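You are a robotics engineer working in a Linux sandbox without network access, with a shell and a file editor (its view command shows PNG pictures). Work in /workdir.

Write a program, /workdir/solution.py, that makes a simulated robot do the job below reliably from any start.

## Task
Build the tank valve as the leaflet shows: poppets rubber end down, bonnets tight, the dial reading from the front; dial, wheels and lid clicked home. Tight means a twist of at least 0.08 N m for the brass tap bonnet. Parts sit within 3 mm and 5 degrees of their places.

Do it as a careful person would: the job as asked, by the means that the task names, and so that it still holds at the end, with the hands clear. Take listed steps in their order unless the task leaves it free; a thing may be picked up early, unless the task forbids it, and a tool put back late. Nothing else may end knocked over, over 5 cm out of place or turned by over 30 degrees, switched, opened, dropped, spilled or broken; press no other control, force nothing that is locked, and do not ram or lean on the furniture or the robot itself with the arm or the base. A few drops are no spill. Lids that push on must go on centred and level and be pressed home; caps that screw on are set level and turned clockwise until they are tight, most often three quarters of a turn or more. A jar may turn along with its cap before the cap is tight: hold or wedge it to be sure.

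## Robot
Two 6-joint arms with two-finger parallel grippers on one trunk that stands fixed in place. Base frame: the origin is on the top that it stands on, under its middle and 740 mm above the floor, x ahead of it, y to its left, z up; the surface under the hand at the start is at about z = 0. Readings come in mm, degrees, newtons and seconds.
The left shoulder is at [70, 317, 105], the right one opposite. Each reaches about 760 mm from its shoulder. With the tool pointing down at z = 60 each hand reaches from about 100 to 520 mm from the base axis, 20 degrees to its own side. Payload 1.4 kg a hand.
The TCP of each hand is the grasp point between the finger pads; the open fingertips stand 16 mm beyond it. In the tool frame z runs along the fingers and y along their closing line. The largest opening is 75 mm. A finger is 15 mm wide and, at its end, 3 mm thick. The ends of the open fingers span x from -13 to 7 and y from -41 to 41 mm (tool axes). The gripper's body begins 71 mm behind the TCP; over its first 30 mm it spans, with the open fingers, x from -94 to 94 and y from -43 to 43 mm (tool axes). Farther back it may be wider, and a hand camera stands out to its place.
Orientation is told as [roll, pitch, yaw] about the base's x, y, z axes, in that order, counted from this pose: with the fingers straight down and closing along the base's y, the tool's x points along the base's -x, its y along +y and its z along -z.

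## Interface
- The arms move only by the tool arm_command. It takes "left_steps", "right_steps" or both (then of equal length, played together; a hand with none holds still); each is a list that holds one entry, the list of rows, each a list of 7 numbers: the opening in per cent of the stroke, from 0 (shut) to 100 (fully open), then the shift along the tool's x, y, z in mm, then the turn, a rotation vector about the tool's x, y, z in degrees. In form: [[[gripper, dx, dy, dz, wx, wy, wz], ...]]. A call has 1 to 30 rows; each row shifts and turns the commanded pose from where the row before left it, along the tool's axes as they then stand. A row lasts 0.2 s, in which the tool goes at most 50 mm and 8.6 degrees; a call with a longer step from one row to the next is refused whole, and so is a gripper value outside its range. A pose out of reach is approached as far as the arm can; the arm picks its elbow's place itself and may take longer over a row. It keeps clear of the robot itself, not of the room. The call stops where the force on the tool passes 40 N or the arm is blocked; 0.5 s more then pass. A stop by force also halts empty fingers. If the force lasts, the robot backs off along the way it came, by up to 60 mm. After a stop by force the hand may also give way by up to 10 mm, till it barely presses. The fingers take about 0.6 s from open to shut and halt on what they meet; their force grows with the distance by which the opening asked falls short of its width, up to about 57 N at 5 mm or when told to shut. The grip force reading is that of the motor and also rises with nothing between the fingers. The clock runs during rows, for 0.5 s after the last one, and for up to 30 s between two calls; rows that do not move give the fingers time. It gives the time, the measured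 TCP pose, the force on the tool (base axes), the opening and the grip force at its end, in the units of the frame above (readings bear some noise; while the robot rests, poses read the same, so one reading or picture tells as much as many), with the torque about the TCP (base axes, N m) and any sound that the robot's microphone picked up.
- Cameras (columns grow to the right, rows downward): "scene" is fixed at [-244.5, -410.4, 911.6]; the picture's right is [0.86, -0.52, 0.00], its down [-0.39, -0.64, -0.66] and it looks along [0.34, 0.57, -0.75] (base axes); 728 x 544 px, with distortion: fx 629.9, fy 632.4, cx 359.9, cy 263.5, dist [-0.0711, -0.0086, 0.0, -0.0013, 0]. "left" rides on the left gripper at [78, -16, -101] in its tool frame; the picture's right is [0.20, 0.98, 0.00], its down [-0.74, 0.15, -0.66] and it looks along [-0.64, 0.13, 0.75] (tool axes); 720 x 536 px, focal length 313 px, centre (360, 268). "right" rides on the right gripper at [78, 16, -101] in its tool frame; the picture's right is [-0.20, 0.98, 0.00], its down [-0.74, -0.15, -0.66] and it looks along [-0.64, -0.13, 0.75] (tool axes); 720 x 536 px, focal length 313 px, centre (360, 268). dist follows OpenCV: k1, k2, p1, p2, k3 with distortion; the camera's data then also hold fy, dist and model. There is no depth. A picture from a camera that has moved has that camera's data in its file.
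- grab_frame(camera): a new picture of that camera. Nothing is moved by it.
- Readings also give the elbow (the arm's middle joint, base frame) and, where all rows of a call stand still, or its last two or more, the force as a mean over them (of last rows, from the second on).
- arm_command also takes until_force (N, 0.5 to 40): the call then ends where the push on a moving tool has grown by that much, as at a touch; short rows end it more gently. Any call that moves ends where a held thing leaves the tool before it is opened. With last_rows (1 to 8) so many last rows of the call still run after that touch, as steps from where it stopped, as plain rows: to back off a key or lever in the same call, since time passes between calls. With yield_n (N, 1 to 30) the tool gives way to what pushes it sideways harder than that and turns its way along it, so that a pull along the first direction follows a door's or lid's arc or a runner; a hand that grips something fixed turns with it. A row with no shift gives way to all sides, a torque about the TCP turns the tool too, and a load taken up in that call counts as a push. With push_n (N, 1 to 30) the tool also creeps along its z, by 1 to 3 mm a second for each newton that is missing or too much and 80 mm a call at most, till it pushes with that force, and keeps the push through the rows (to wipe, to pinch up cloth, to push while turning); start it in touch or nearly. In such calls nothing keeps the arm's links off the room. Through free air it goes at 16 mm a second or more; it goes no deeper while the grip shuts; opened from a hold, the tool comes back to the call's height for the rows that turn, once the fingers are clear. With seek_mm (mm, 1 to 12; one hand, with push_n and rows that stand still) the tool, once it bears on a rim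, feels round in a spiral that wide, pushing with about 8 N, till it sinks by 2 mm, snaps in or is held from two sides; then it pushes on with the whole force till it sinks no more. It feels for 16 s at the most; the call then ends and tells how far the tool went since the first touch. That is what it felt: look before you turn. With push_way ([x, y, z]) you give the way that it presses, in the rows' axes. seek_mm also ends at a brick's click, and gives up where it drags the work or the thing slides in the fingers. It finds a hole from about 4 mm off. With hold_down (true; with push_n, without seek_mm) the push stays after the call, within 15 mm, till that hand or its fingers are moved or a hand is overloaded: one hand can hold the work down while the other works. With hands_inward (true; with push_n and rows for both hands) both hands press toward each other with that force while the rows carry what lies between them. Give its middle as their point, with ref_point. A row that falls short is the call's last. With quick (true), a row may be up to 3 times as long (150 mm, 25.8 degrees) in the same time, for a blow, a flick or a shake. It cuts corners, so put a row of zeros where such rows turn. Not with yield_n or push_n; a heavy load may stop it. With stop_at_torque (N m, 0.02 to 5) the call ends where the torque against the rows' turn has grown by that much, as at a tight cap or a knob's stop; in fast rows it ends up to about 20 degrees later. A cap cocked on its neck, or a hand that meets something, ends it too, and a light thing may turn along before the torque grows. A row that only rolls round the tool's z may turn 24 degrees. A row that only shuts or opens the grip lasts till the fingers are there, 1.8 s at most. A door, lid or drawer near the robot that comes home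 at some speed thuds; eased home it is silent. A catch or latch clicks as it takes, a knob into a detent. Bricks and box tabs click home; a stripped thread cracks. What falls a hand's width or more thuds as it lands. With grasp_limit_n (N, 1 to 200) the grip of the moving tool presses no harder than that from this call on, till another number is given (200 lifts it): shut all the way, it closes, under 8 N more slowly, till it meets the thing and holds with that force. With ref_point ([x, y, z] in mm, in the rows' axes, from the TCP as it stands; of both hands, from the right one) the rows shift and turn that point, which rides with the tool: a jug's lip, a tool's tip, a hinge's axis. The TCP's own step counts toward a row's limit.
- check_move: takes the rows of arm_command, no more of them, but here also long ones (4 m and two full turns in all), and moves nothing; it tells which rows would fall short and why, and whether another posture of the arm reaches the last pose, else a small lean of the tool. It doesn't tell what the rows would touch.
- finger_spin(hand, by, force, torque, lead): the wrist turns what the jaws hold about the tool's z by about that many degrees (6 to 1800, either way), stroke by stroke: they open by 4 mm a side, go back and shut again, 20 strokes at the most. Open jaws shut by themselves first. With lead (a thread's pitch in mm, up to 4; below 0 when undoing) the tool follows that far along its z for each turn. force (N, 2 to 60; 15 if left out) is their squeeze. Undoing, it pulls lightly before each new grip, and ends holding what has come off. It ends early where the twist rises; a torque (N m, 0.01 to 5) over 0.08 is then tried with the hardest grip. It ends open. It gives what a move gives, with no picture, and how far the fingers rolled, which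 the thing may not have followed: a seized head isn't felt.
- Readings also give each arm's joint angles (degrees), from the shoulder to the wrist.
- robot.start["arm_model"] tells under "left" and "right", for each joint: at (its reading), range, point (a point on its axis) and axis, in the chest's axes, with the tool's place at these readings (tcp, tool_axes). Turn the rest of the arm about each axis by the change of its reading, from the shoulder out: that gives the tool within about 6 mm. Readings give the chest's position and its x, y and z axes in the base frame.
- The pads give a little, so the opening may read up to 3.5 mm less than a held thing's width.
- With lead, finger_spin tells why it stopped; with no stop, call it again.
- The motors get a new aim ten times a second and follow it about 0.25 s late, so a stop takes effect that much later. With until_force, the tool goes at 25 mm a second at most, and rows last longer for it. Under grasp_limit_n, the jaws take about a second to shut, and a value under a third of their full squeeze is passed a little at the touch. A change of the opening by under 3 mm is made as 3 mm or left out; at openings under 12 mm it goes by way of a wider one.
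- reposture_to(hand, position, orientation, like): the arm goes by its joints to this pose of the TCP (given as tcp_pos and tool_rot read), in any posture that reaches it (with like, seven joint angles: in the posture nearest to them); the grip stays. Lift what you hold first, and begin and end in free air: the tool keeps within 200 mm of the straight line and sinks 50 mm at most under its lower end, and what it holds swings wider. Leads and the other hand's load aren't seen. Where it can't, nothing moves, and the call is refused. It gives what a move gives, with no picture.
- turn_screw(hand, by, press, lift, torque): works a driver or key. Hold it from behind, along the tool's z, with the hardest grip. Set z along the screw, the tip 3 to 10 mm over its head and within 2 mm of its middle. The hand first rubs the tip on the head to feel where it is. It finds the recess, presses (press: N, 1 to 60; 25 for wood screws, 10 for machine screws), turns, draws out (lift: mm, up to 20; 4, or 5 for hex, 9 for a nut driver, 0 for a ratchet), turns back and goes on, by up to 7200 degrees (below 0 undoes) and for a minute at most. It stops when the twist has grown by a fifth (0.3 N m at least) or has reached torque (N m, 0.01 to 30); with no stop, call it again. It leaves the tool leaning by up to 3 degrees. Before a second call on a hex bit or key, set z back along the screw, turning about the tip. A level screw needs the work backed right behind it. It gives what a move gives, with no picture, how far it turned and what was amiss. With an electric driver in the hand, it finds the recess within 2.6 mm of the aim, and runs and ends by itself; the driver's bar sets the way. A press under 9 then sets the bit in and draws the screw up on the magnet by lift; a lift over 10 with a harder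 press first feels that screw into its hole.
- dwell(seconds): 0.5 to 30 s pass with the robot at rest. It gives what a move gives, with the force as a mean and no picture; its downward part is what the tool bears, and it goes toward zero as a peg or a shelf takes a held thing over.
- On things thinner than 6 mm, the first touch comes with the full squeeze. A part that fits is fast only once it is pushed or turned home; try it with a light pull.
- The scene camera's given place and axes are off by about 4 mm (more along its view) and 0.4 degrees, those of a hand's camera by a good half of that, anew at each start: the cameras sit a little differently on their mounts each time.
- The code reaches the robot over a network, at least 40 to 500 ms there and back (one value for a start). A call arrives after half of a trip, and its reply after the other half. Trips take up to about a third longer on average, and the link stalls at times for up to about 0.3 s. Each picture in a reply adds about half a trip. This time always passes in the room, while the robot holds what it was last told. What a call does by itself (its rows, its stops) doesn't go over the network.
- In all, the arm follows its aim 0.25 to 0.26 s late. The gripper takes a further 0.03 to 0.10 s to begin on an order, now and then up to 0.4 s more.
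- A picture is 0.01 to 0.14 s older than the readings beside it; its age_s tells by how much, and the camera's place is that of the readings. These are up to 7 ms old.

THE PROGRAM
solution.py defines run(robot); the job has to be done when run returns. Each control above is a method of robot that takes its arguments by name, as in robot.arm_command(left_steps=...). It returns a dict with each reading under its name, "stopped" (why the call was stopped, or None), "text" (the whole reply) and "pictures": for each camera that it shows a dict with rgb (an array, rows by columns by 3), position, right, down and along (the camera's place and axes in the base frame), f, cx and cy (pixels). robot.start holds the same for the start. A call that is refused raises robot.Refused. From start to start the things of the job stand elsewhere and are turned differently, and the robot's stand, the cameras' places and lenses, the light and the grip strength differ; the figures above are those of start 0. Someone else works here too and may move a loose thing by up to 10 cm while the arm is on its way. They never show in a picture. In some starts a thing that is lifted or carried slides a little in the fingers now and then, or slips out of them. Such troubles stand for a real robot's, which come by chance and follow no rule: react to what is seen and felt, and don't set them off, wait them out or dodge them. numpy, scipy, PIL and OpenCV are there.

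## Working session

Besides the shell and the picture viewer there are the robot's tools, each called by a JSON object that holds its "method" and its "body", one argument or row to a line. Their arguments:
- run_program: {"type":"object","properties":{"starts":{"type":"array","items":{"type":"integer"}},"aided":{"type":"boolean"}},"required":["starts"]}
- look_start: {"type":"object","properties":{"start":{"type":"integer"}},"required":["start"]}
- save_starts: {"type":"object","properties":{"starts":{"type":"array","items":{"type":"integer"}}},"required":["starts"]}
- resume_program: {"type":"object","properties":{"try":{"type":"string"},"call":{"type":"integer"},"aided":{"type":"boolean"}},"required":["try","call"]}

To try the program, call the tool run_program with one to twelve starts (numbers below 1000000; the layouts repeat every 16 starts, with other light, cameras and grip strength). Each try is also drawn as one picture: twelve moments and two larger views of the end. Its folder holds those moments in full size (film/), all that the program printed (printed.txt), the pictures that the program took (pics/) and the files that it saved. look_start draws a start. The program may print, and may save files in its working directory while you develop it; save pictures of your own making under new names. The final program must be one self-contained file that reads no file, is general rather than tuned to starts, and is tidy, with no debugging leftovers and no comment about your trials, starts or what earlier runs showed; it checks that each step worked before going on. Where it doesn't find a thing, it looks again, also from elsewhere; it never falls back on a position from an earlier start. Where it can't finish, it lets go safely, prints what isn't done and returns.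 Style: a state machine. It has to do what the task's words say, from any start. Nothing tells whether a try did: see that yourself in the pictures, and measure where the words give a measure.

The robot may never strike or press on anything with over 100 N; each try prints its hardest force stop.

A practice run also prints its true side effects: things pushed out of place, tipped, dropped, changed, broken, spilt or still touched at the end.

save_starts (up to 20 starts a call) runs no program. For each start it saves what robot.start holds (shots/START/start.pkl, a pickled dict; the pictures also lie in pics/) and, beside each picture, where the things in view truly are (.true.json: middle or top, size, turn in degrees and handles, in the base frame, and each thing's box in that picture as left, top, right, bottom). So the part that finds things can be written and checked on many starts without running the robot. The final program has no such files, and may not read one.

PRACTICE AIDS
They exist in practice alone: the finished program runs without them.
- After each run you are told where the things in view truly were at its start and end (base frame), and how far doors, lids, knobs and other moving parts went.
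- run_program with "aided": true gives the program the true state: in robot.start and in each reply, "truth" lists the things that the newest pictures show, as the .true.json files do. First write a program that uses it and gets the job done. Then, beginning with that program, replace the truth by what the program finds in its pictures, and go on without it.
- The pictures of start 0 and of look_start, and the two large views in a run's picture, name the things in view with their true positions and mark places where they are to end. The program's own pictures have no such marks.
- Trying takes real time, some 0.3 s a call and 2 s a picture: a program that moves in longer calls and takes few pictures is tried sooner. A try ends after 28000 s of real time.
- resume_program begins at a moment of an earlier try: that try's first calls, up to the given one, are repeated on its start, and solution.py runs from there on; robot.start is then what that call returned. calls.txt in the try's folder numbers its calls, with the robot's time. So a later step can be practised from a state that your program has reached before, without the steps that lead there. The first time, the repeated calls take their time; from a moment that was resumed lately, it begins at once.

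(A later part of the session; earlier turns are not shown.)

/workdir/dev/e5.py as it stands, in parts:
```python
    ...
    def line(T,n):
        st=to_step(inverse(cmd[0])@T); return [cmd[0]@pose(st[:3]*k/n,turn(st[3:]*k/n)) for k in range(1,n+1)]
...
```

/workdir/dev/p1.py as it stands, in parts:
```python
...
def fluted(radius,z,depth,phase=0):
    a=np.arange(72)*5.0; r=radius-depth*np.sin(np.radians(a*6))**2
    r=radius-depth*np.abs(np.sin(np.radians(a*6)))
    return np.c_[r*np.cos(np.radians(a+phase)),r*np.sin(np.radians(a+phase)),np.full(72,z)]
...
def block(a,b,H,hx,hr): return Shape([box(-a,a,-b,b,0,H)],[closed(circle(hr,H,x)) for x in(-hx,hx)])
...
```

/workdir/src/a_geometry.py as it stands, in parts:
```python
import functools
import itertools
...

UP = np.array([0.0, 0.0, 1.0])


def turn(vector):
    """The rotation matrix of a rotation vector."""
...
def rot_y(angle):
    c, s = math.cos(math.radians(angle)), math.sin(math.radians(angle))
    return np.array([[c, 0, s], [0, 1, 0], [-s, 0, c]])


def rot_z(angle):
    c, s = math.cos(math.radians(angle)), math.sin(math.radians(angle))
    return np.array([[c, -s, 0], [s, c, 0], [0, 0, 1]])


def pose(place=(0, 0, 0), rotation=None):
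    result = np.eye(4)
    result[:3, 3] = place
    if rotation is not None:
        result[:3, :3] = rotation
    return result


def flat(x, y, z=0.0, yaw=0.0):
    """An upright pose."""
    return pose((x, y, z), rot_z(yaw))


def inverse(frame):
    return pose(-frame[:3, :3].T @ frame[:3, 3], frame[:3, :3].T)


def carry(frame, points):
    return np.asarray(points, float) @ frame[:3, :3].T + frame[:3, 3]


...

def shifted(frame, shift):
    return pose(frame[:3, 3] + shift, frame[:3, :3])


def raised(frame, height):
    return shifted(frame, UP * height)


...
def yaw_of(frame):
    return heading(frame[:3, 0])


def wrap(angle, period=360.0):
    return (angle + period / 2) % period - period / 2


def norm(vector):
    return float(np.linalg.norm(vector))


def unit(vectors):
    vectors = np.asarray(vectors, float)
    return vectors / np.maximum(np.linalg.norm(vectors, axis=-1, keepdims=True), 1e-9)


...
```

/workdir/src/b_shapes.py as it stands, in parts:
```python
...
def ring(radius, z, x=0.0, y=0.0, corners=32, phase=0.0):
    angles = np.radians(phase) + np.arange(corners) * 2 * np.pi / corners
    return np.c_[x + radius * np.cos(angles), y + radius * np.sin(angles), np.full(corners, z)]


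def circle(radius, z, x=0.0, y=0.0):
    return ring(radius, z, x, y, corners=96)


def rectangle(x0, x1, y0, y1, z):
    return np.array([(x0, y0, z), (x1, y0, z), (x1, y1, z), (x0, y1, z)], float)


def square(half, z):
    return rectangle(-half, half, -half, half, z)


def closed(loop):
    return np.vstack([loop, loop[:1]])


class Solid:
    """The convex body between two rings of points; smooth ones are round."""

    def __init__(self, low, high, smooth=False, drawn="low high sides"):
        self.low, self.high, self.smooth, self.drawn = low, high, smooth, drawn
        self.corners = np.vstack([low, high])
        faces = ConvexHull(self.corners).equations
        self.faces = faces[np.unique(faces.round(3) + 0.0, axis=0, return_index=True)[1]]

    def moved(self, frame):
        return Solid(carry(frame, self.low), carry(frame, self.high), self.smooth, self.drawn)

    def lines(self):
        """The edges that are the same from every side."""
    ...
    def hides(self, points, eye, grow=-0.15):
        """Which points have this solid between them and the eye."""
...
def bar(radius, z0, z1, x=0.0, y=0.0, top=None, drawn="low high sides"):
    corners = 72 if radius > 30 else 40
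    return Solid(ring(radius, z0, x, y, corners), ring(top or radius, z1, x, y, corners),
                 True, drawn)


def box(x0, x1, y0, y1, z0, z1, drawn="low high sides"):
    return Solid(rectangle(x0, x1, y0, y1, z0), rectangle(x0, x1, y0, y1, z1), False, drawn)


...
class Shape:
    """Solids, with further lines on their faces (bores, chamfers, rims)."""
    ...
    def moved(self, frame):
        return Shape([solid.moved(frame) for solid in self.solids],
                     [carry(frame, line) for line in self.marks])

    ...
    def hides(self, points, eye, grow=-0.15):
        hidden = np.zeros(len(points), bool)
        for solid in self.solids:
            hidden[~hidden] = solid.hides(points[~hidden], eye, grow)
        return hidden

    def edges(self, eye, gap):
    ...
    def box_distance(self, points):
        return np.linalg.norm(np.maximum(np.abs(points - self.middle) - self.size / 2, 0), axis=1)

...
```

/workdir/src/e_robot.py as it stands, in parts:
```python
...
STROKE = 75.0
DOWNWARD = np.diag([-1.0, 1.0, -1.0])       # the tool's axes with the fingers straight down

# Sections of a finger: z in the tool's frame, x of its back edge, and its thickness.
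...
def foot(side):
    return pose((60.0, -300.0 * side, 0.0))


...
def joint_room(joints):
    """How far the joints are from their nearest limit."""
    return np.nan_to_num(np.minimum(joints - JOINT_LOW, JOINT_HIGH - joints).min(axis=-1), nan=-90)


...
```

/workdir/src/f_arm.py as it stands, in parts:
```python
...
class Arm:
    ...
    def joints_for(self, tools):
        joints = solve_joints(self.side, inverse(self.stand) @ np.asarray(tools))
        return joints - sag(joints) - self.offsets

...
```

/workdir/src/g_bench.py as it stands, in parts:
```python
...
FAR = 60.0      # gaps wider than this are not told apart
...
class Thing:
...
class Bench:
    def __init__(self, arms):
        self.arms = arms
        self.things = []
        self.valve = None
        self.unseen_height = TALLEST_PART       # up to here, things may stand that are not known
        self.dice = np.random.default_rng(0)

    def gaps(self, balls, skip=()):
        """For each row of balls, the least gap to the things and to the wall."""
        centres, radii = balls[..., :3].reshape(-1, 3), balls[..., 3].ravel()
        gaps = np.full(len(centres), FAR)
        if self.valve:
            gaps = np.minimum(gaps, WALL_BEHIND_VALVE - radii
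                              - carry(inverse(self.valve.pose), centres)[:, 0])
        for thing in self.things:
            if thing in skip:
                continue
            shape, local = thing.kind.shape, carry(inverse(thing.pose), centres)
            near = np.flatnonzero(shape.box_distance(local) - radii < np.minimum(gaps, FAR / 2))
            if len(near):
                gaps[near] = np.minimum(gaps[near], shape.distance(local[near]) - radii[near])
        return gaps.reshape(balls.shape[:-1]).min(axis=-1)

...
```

View /workdir/v/a.png

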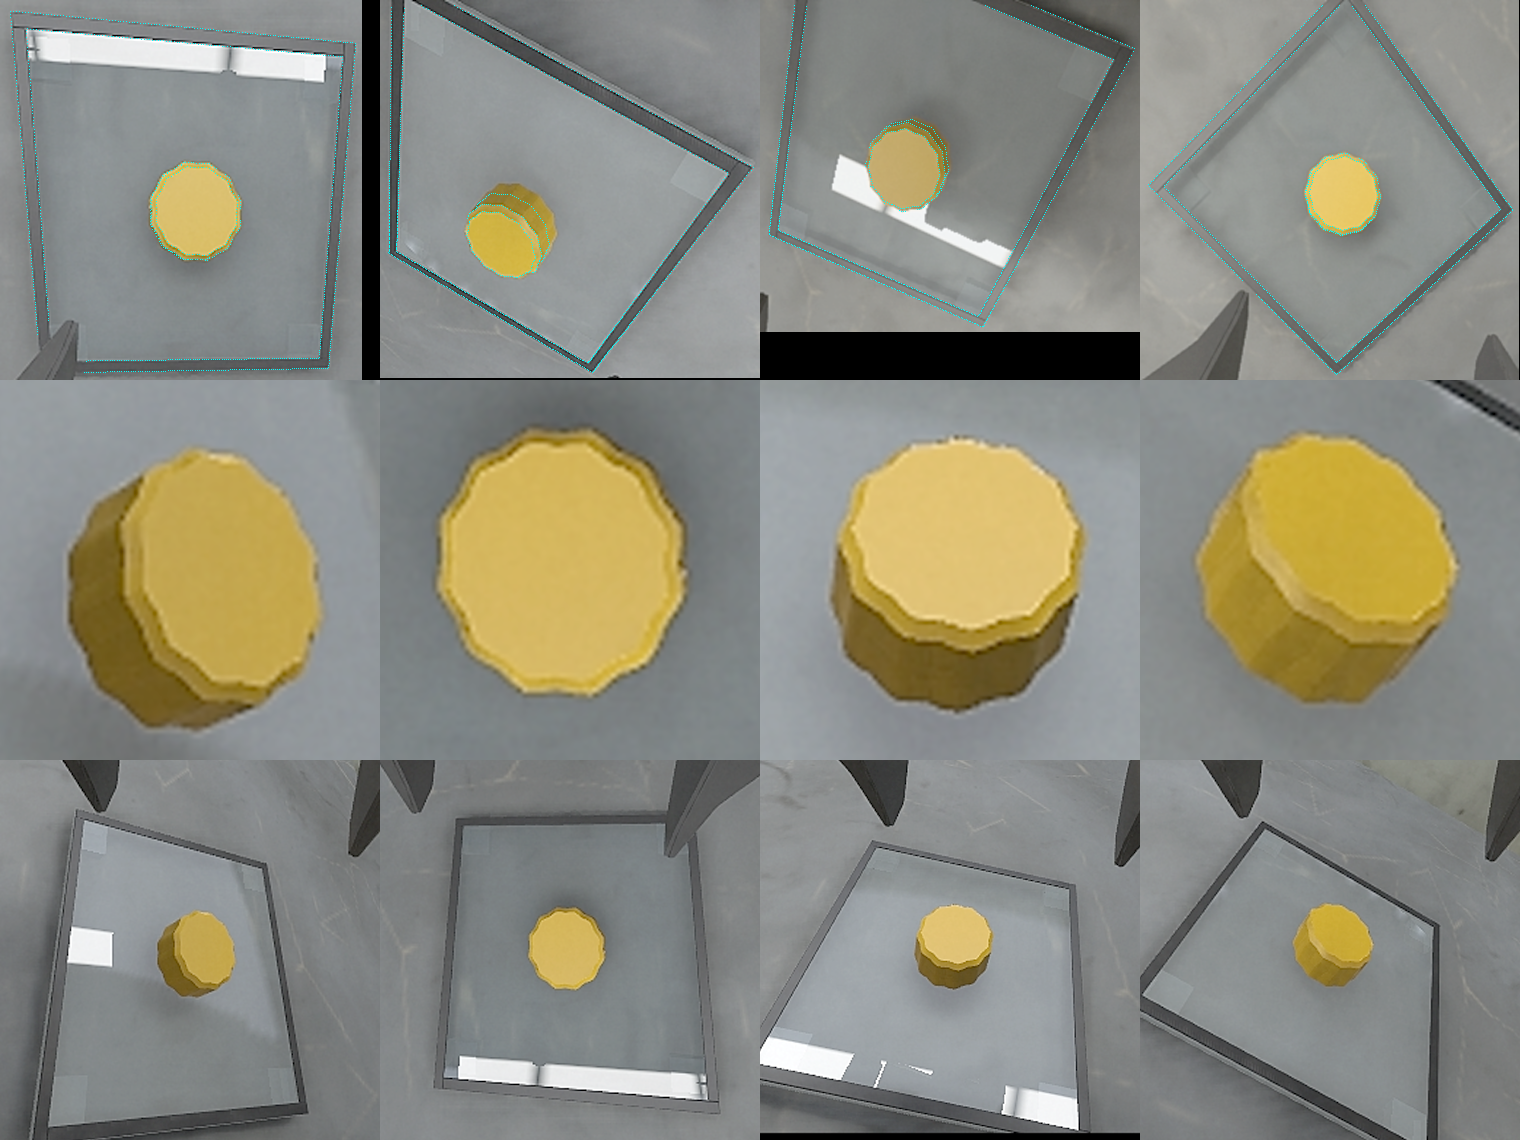

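```bash
cd /workdir && python3 - <<'EOF'
import re
s=open('src/b_shapes.py').read()
s=s.replace('''def rectangle(x0''','''def fluted(radius, z, depth, phase=0.0):
    """The outline of a knob with twelve points."""
    inward = depth * np.abs(np.sin(np.arange(72) * np.pi / 6))
    return ring(1.0, 0.0, corners=72, phase=phase) * (radius - inward)[:, None] + UP * z


def rectangle(x0''',1)
s=s.replace('''    """The convex body between two rings of points; smooth ones are round."""
''','''    """The convex body between two rings of points; smooth ones are round.

    drawn names the edges that show in pictures, and says so if the body is transparent.
    """
''')
s=s.replace('''        for solid in self.solids:
            hidden[~hidden] = solid.hides(points[~hidden], eye, grow)
''','''        for solid in self.solids:
            if "transparent" not in solid.drawn:
                hidden[~hidden] = solid.hides(points[~hidden], eye, grow)
''')
open('src/b_shapes.py','w').write(s)
s=open('src/a_geometry.py').read()
s=s.replace('''def shifted(frame''','''def slack_about(frame, spreads):
    """The covariance of a step, given its six spreads along and about the axes of a frame."""
    rotation = frame[:3, :3]
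    lever = np.radians(np.cross(frame[:3, 3], rotation.T).T)
    spread = np.block([[rotation, lever], [np.zeros((3, 3)), rotation]]) * spreads
    return spread @ spread.T


def shifted(frame''',1)
s=s.replace('''    return pose(frame[:3, 3] + shift, frame[:3, :3])
''','''    moved = np.array(frame, float)
    moved[..., :3, 3] += shift
    return moved
''')
s=s.replace("import functools","import enum\nimport functools")
s=s.replace('''UP = np.array([0.0, 0.0, 1.0])
''','''UP = np.array([0.0, 0.0, 1.0])
DOWNWARD = np.diag([-1.0, 1.0, -1.0])       # the tool's axes with the fingers straight down
FINGERTIP = 16.0                            # how far the fingers reach beyond the TCP
''')
open('src/a_geometry.py','w').write(s)
s=open('src/e_robot.py').read()
s=s.replace("DOWNWARD = np.diag([-1.0, 1.0, -1.0])       # the tool's axes with the fingers straight down\n","")
open('src/e_robot.py','w').write(s)
EOF
cat > src/c_parts.py <<'EOF'
# --------------------------------------------------------------------------------------
# The valve and its parts. A part's frame has its origin under its middle as it stands.
# The valve's x points from its front to its back, its y to the left.
# --------------------------------------------------------------------------------------

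TANK_TOP, WELL_TOP, TAP_TOP, HOUSING_HEIGHT = 40.0, 73.0, 77.0, 76.0
WELL = (-22.0, 0.0)
LEFT_TAP, RIGHT_TAP = (14.0, 27.0), (14.0, -27.0)
WALL_MIDDLE = 66.7      # of the housing, from its centre
POPPET_HOLES, POPPET_HOLE_FLOOR = (-20.0, 20.0), 10.0


@dataclass(eq=False)
class Grip:
    spot: np.ndarray    # the tool's axes at the middle of the pinch, in the part's frame
    bite: float         # how far the fingertips reach beyond the spot
    width: float
    cost: float

    @property
    def tool(self):
        return self.spot @ pose((0, 0, self.bite - FINGERTIP))


def pinches(spot, width, yaws, bites=(4.0,), lean=60, cost=0.0):
    """Grips with a level closing line, turned about the part's z and tilted about that line."""
    return [Grip(pose(spot, rot_z(yaw) @ rot_y(tilt) @ DOWNWARD), bite, width,
                 cost + 1.5 * rank + (tilt / 20) ** 2)
            for yaw in yaws for tilt in np.arange(-lean, lean + 1, 7.5) for rank, bite in enumerate(bites)]


def on_side(radius, length):
    return pose((0, 0, radius), rot_y(90)) @ pose((0, 0, -length / 2))


def upside_down(height):
    return pose((0, 0, height), rot_y(180))


@dataclass(eq=False)
class Kind:
    name: str
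    shape: Shape
    period: float = 360.0       # its outline repeats after this turn about its z; 0 if it is round
    grips: list = field(default_factory=list)
    tumbles: tuple = ()         # how else than upright it can lie on the bench
    squeeze: float = 30.0


VALVE = Kind("valve", Shape(
    [bar(100.6, 1.7, 19.6, drawn="low high"), bar(100.5, 19.6, 36.75, top=95.9, drawn="high"),
     box(-50, 50, -50, 50, TANK_TOP, 44.8, drawn="low high"),
     Solid(square(50, 44.8), square(47.5, 48), drawn="high"),
     bar(44, 48, 61), bar(16.9, 61, WELL_TOP, *WELL)]
    + [bar(12.4, 61, TAP_TOP, *tap) for tap in (LEFT_TAP, RIGHT_TAP)]
    + [box(25, 42, y - 6, y + 6, 63, 75, drawn="") for _, y in (LEFT_TAP, RIGHT_TAP)]
    + [bar(4.1, 48, 51.2, x, y, drawn="high") for x in (-39, 39) for y in (-39, 39)],
    [closed(circle(10.1, WELL_TOP, *WELL))]
    + [closed(circle(8.1, TAP_TOP, *tap)) for tap in (LEFT_TAP, RIGHT_TAP)]))

LEAFLET = Kind("leaflet", Shape(
    [Solid(rectangle(-96, 96, -210, 210, 0), rectangle(38, 40, -210, 210, 265), drawn="")],
    [closed(np.array([(-96, -210, 0), (-96, 210, 0), (38, 210, 265), (38, -210, 265)], float))]
    + [np.array([(-96, y, 0), (96, y, 0)], float) for y in (-210, 210)]))

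BLOCK = Kind("drilled block", Shape(
    [box(-39.8, 39.8, -25.85, 25.85, 0.2, 21.85)], [closed(circle(7, 21.85, x)) for x in POPPET_HOLES]), 180)

POPPET = Kind("poppet", Shape(
    [bar(5.85, 0.5, 2, drawn="low"), bar(5.9, 2, 26.75), bar(5.9, 26.75, 27.65, top=5, drawn="high")]),
    0, pinches((0, 0, 22), 12, range(0, 360, 15), (4, 0)), (on_side(6, 28),), 20)

BONNET = Kind("bonnet", Shape(
    [bar(7.8, 0.7, 6.65, drawn="low sides"),
     Solid(ring(12.6, 6.65, corners=6, phase=30), ring(12.6, 18.2, corners=6, phase=30)),
     bar(10.1, 18.2, 21, drawn="high"), bar(4.6, 21, 31.1)]),
    60, pinches((0, 0, 13.5), 22, range(30, 360, 60)) + pinches((0, 0, 13), 25, (0, 180), (4, 1), cost=20),
    (on_side(11, 32),))

ROTOR = Kind("rotor", Shape([bar(9.95, 1.3, 19.7)], [closed(circle(2.85, 19.7))]),
             0, pinches((0, 0, 15), 20, range(0, 360, 15), (4, 1), 150), (on_side(10, 20), upside_down(20)), 20)

DIAL = Kind("dial", Shape(
    [bar(17.7, 0, 13.4, drawn="low sides"), bar(17.7, 13.4, 14.9, top=16.2, drawn="high")]),
    0, pinches((0, 0, 9), 36, range(0, 360, 15), (4, 1), 150), (on_side(18, 15), upside_down(15)))

WHEEL_SHAPE = Shape([bar(15.7, 6, 15.9, drawn=""), bar(8, 0, 6, drawn="")],
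                    [closed(fluted(17, z, 1.2)) for z in (6, 14.5)])
RED_WHEEL, GREEN_WHEEL = (
    Kind(colour + " wheel", WHEEL_SHAPE, 30, pinches((0, 0, 11), 33, range(0, 360, 15), (4, 1), 150),
         (on_side(16.5, 22), upside_down(16))) for colour in ("red", "green"))


def housing_shape(outer=68.3, inner=65.3, top=75.3, floor=2.7, hole=50.6, slot=15.65, sill=37.3):
    solids = []
    for frame in (flat(0, 0), flat(0, 0, 0, 180)):
        solids += [solid.moved(frame) for solid in (
            box(inner, outer, -outer, outer, 0, top, ""), box(-slot, slot, inner, outer, 0, sill, ""),
            box(-outer, -slot, inner, outer, 0, top, ""), box(slot, outer, inner, outer, 0, top, ""),
            box(hole, inner, -inner, inner, 0, floor, ""), box(-inner, inner, hole, inner, 0, floor, ""))]
    lines = [closed(square(*loop)) for loop in ((outer, 0), (inner, floor), (hole, floor), (hole, 0))]
    for half, bottom in ((outer, 0), (inner, floor)):
        rim = [(-half, top), (-slot, top), (-slot, sill), (slot, sill), (slot, top), (half, top)]
        for side in (-half, half):
            lines += [np.array([(x, side, z) for x, z in leg]) for leg in zip(rim, rim[1:])]
            lines += [np.array([(side, -half, top), (side, half, top)])]
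            lines += [np.array([(x, side, bottom), (x, side, top)]) for x in (-half, half)]
    return Shape(solids, lines)


HOUSING = Kind("housing", housing_shape(), 180, [
    grip for side in (-WALL_MIDDLE, WALL_MIDDLE) for grip in
    pinches((side, 0, 60), 3, (90, 270), (8,))
    + pinches((-38, side, 60), 3, (0, 180), (8,), cost=4) + pinches((38, side, 60), 3, (0, 180), (8,), cost=4)],
    squeeze=57)


def stub_shape(faces=(-16.25, -13, -9.5, -6.2), half=19.9, web=15, top=37.7, end=15.25):
    """A plate with a groove round it, and a tube that points along x."""
    axis = pose((0, 0, 20), rot_y(90))
    solids = [box(*faces[:2], -half, half, 0, top, ""), box(*faces[1:3], -web, web, 4, top, ""),
              box(*faces[2:], -half, half, 0, top, ""), bar(12.8, faces[3], end, drawn="high sides").moved(axis)]
    side = [(faces[0], half), (faces[1], half), (faces[1], web), (faces[2], web), (faces[2], half), (faces[3], half)]
    rim = closed(np.array([(x, y, top) for x, y in side] + [(x, -y, top) for x, y in side[::-1]]))
    lines = [rim[i:i + 2] for i in range(len(rim) - 1)]
    lines += [np.array([(x, y, 0), (x, y, top)]) for x in faces for y in (-half, half)]
    lines += [np.array([(x, -half, 0), (x, half, 0)]) for x in faces[::3]]
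    return Shape(solids, lines + [carry(axis, closed(circle(9.7, x))) for x in (faces[0], end)])


STUB = Kind("hose stub", stub_shape(), 360,
            [grip for x in (3, 6) for grip in pinches((x, 0, 20), 26, (0, 180), (5,), cost=x / 3)],
            (pose((0, 0, 16.25), rot_y(-90)) @ pose((0, 0, -19)),))

LID = Kind("lid", Shape(
    [box(-68.2, 68.2, -68.2, 68.2, 6, 10.4, "high transparent"), box(-64, 64, -64, 64, 0, 6, "transparent"),
     bar(18.1, 9, 26.9, drawn="")]
    + [box(63.3, 68, -68, 68, 9, 10.3, "").moved(flat(0, 0, 0, yaw)) for yaw in range(0, 360, 90)],
    [closed(line) for line in (square(63.05, 10.4), fluted(19, 9.3, 0.75, 15), fluted(19, 24.85, 0.75, 15),
                               fluted(17, 27, 0.75, 15))]),
    90, pinches((0, 0, 20), 37, range(0, 360, 30), (5, 2)), squeeze=57)


@dataclass(eq=False)
class Step:
    """One part's way into its place. Heights are those of the part's origin over the bench."""
    title: str
    kind: Kind
    place: tuple        # in the valve's frame
    clear: float        # from this height it goes straight down
    mouth: float        # here it meets what it goes into
    release: float      # down to here the fingers lead it
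    home: float
    yaws: tuple = tuple(range(0, 360, 15))
    base: Kind = VALVE  # what it is lined up with
    press: float = 0.0  # the force that clicks it home


HOUSING_TOP = TANK_TOP + HOUSING_HEIGHT
SIDES = (("left", LEFT_TAP, 1), ("right", RIGHT_TAP, -1))
LEAFLET_STEPS = (
    [Step(name + " poppet", POPPET, tap, 102, TAP_TOP, 64, 45) for name, tap, _ in SIDES]
    + [Step(name + " bonnet", BONNET, tap, 100, TAP_TOP, 75, 70.5) for name, tap, _ in SIDES]
    + [Step("rotor", ROTOR, WELL, 103, WELL_TOP, 65, 53),
       Step("dial", DIAL, WELL, 104, WELL_TOP, 68, 68, (0,), press=30),
       Step("red wheel", RED_WHEEL, LEFT_TAP, 120, 102, 94, 94, press=30),
       Step("green wheel", GREEN_WHEEL, RIGHT_TAP, 120, 102, 94, 94, press=30),
       Step("housing", HOUSING, (0, 0), 122, 48, TANK_TOP, TANK_TOP, (0, 180))]
    + [Step(name + " hose stub", STUB, (0, sign * (WALL_MIDDLE + 11.25)), 128, HOUSING_TOP, 78, 78,
            (90 * sign,), HOUSING) for name, _, sign in SIDES]
    + [Step("lid", LID, (0, 0), 130, HOUSING_TOP, 110, 110, (0, 90, 180, 270), HOUSING, 30)])


EOF
cat > src/i_plan.py <<'EOF'
# --------------------------------------------------------------------------------------
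# Choosing the arm and the grip for a part, and a stop on the bench where one grip won't do.
# --------------------------------------------------------------------------------------

LIFT = 45.0         # a part is taken from this far above, and lifted as far
PLAY = 22.0         # by so much the fingers stand wider than a part before they take it
LET_GO = 9.0        # and by so much when they let go of it


@dataclass
class Move:
    arm: Arm
    thing: Thing
    grip: Grip
    goal: np.ndarray    # the thing's pose when it is let go
    final: bool         # whether that is its place on the valve
    cost: float


def strain(arm, tools, lift):
    """The cost of holding the tool at each pose and lifting it from there; inf if out of reach."""
    costs = np.full(len(tools), np.inf)
    sound = np.flatnonzero((tools[:, 2, 2] < -0.4) & (np.abs(tools[:, 2, 1]) < 0.2))
    if len(sound):
        sight = -tools[sound, 2, :3] @ unit((-78, 0, 125))
        costs[sound] = 40 * np.maximum(0.65 - sight, 0) ** 2
        for height in (0, lift):
            joints = arm.joints_for(raised(tools[sound], height))
            room = np.minimum(joint_room(joints), np.nan_to_num(joints[:, 2]) - 18)
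            costs[sound] += np.where(room > 3, (np.maximum(22 - room, 0) / 12) ** 2, np.inf)
    return costs


class Planner:
    def __init__(self, bench):
        self.bench = bench

    def access(self, arm, tools, widths, lift, skip=()):
        """Like strain, but also weighing the room that the hand has there."""
        costs = strain(arm, tools, lift)
        for width in np.unique(widths):
            chosen = np.flatnonzero(np.isfinite(costs) & (widths == width))
            if not len(chosen):
                continue
            _, first, same = np.unique(tools[chosen].round(2).reshape(-1, 16) + 0.0, axis=0,
                                       return_index=True, return_inverse=True)
            gaps = np.full(len(first), FAR)
            for height in (0, 0.3 * lift, lift):
                clear = np.flatnonzero(gaps > 0)
                if len(clear):
                    joints = arm.joints_for(raised(tools[chosen[first[clear]]], height))
                    gaps[clear] = np.minimum(gaps[clear], np.minimum(*self.bench.room(arm, joints, width, skip=skip)))
            gaps = gaps[same.ravel()]
            costs[chosen] += np.where(gaps > 0.8, 12 / np.maximum(gaps, 0.8) ** 1.5, np.inf)
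        return costs

    def picks(self, arm, thing, grips):
        tools = thing.pose @ np.array([grip.tool for grip in grips])
        widths = np.minimum([grip.width + PLAY for grip in grips], STROKE)
        return self.access(arm, tools, widths, LIFT) + [grip.cost for grip in grips]

    def places(self, arm, thing, grips, goals, lift):
        """The costs of letting go, by goal and grip."""
        tools = goals[:, None] @ np.array([grip.tool for grip in grips])
        widths = np.tile([grip.width + LET_GO for grip in grips], len(goals))
        return self.access(arm, tools.reshape(-1, 4, 4), widths, lift, [thing]).reshape(len(goals), -1)

    def move_to(self, thing, goals, lift, final, arms=None):
        """The best move of a thing to one of the goals, if there is any."""
        moves = []
        for arm in arms or self.bench.arms:
            picks = self.picks(arm, thing, thing.kind.grips)
            grips = [grip for grip, cost in zip(thing.kind.grips, picks) if cost < np.inf]
            if grips:
                costs = self.places(arm, thing, grips, goals, lift) + picks[np.isfinite(picks)]
                goal, grip = np.unravel_index(costs.argmin(), costs.shape)
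                moves.append(Move(arm, thing, grips[grip], goals[goal], final, costs.min()))
        return min((move for move in moves if move.cost < np.inf), key=lambda move: move.cost, default=None)

    def stopover(self, thing, goals, lift):
        """The best move to a free spot on the bench from which the thing gets to a goal more easily."""
        kind, arms = thing.kind, self.bench.arms
        own = np.array([grip.tool for grip in kind.grips])
        picks = [self.picks(arm, thing, kind.grips) for arm in arms]
        seats = [self.places(arm, thing, kind.grips, goals, lift).min(axis=0) + [grip.cost for grip in kind.grips]
                 for arm in arms]
        rests = [np.eye(4)] + [rest for rest in kind.tumbles[:1] if thing.pose[2, 2] < 0.7]
        stops = np.array([flat(*spot, 0, yaw) @ rest for spot in self.bench.free_spots(thing)
                          for rest in rests for yaw in range(0, 360, 30)]).reshape(-1, 4, 4)

        def least(costs_by_arm):
            best = np.full(len(stops), np.inf)
            for arm, costs in zip(arms, costs_by_arm):
                usable = np.argsort(costs)[:min(60, np.isfinite(costs).sum())]
                if len(usable) and len(stops):
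                    there = strain(arm, (stops[:, None] @ own[usable]).reshape(-1, 4, 4), LIFT)
                    best = np.minimum(best, (there.reshape(len(stops), -1) + costs[usable]).min(axis=1))
            return best

        onward = np.minimum(least(seats), 200 if thing.pose[2, 2] < -0.7 else np.inf)
        totals = least(picks) + onward
        for index in np.argsort(totals)[:min(25, np.isfinite(totals).sum())]:
            move = self.move_to(thing, stops[index:index + 1], LIFT, False)
            if move:
                move.cost += onward[index]
                return move
        return None

    def plan(self, step, things):
        """The best next move for a step, with one of the things that would do for it."""
        goals = np.array([self.bench.seat(step, step.release, yaw) for yaw in step.yaws])
        lift = step.clear - step.release
        moves = list(filter(None, (self.move_to(thing, goals, lift, True) for thing in things)))
        if not moves or min(move.cost for move in moves) > 40:
            for move in filter(None, (self.stopover(thing, goals, lift) for thing in things)):
                move.cost += 15
                moves.append(move)
        return min(moves, key=lambda move: move.cost, default=None)


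EOF
python3 - <<'EOF'
s=open('/workdir/src/g_bench.py').read()
s=s.replace('''    def gaps(self, balls, skip=()):''','''    def find(self, kind, seated=False):
        return [thing for thing in self.things if thing.kind is kind and thing.seated == seated]

    def seat(self, step, height, yaw=0.0):
        """A pose straight over a step's place."""
        base = self.find(step.base, seated=True)[0].pose
        facing = yaw_of(base) + 180 * (abs(wrap(yaw_of(base) - yaw_of(self.valve.pose))) > 90)
        return flat(*base[:2, 3], 0, facing) @ flat(*step.place, height, yaw)

    def free_spots(self, thing, count=14):
        """Places with room for a thing, within the stretch of bench that things were seen on."""
        outline = ConvexHull(np.array(self.ground + [foot(arm.side)[:2, 3] for arm in self.arms])).equations
        spots = np.array([(x, y, 20.0) for x in range(120, 520, 30) for y in range(-510, 511, 30)])
        spots = spots[(spots[:, :2] @ outline[:, :2].T + outline[:, 2]).max(axis=1) < 0]
        fixed = [(0, 0, 0)] + [foot(arm.side)[:3, 3] for arm in self.arms]
        room = np.min([np.linalg.norm(spots - place, axis=1) - 110 for place in fixed]
                      + [other.kind.shape.box_distance(carry(inverse(other.pose), spots))
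                         for other in self.things if other is not thing], axis=0)
        room -= norm(thing.kind.shape.size[:2]) / 2
        found = []
        for index in np.argsort(-room):
            if room[index] > 20 and all(norm(spots[index, :2] - spot) > 65 for spot in found):
                found.append(spots[index, :2])
        return found[:count]

    def gaps(self, balls, skip=()):''',1)
s=s.replace('''        self.valve = None
''','''        self.valve = None
        self.ground = []                        # places where things have stood
''')
open('/workdir/src/g_bench.py','w').write(s)
EOF
cat >> dev/lib.py <<'EOF'
KINDS={'tap poppet':POPPET,'brass tap bonnet':BONNET,'gauge magnet rotor':ROTOR,'level dial':DIAL,'red hand wheel':RED_WHEEL,'green hand wheel':GREEN_WHEEL,'yellow valve housing':HOUSING,'vent hose stub':STUB,'clear housing lid':LID,'small drilled block':BLOCK,'tank valve leaflet':LEAFLET}
def thing_of(t):
    k=KINDS[t['name']]; base=flat(*t['centre'][:2],t['foot_top_z'][0],t['yaw']+{DIAL:90,RED_WHEEL:15,GREEN_WHEEL:15,HOUSING:90,LEAFLET:90}.get(k,0))
    if t['tilt']>45: base=base@k.tumbles[0]
    return Thing(k,base,k is LEAFLET)
EOF
ls shots/1/pics; cat shots/1/pics/000_scene.true.json | head -c 1500
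```

```text
000_left.json
000_left.png
000_left.true.json
000_right.json
000_right.png
000_right.true.json
000_scene.json
000_scene.png
000_scene.true.json
{"time_s": 0.0, "things": [{"name": "tap poppet", "centre": [187.0, -86.0, 24.0], "size": [12.0, 12.0, 28.0], "yaw": -94.0, "tilt": 0, "foot_top_z": [10.0, 38.0], "box": [279, 250, 285, 259]}, {"name": "gauge magnet rotor", "centre": [323.0, -50.0, 10.0], "size": [20.0, 20.0, 20.0], "yaw": 23.0, "tilt": 0, "foot_top_z": [0.0, 20.0], "box": [313, 217, 317, 228]}, {"name": "yellow valve housing", "centre": [135.0, -530.0, 38.0], "size": [136.0, 136.0, 76.0], "yaw": 45.0, "tilt": 0, "foot_top_z": [0.0, 76.0], "box": [382, 351, 472, 445]}, {"name": "vent hose stub", "centre": [374.0, -459.0, 19.0], "size": [32.0, 40.0, 38.0], "yaw": 172.0, "tilt": 0, "foot_top_z": [0.0, 38.0], "box": [463, 289, 486, 315]}, {"name": "vent hose stub", "centre": [199.0, -747.0, 19.0], "size": [32.0, 40.0, 38.0], "yaw": 72.0, "tilt": 0, "foot_top_z": [0.0, 38.0], "box": [537, 447, 569, 480]}, {"name": "brass tap bonnet", "centre": [275.0, -43.0, 16.0], "size": [22.0, 25.0, 32.0], "yaw": -129.0, "tilt": 0, "foot_top_z": [0.0, 32.0], "box": [295, 224, 306, 237]}, {"name": "red hand wheel", "centre": [406.0, -183.0, 8.0], "size": [34.0, 34.0, 16.0], "yaw": 66.0, "tilt": 0, "foot_top_z": [0.0, 16.0], "box": [376, 227, 391, 240]}, {"name": "brass tap bonnet", "centre": [188.0, 34.0, 11.0], "size": [22.0, 25.0, 32.0], "yaw": 152.0, "tilt": 90, "foot_top_z": [0.0, 22.0], "box": [242, 227, 257, 239]}, {"name": "green hand wheel", "centre": [382.0, 188.0, 8.0], "size": [34.0, 34.0, 16.0], "yaw": -90.0, "tilt"
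```

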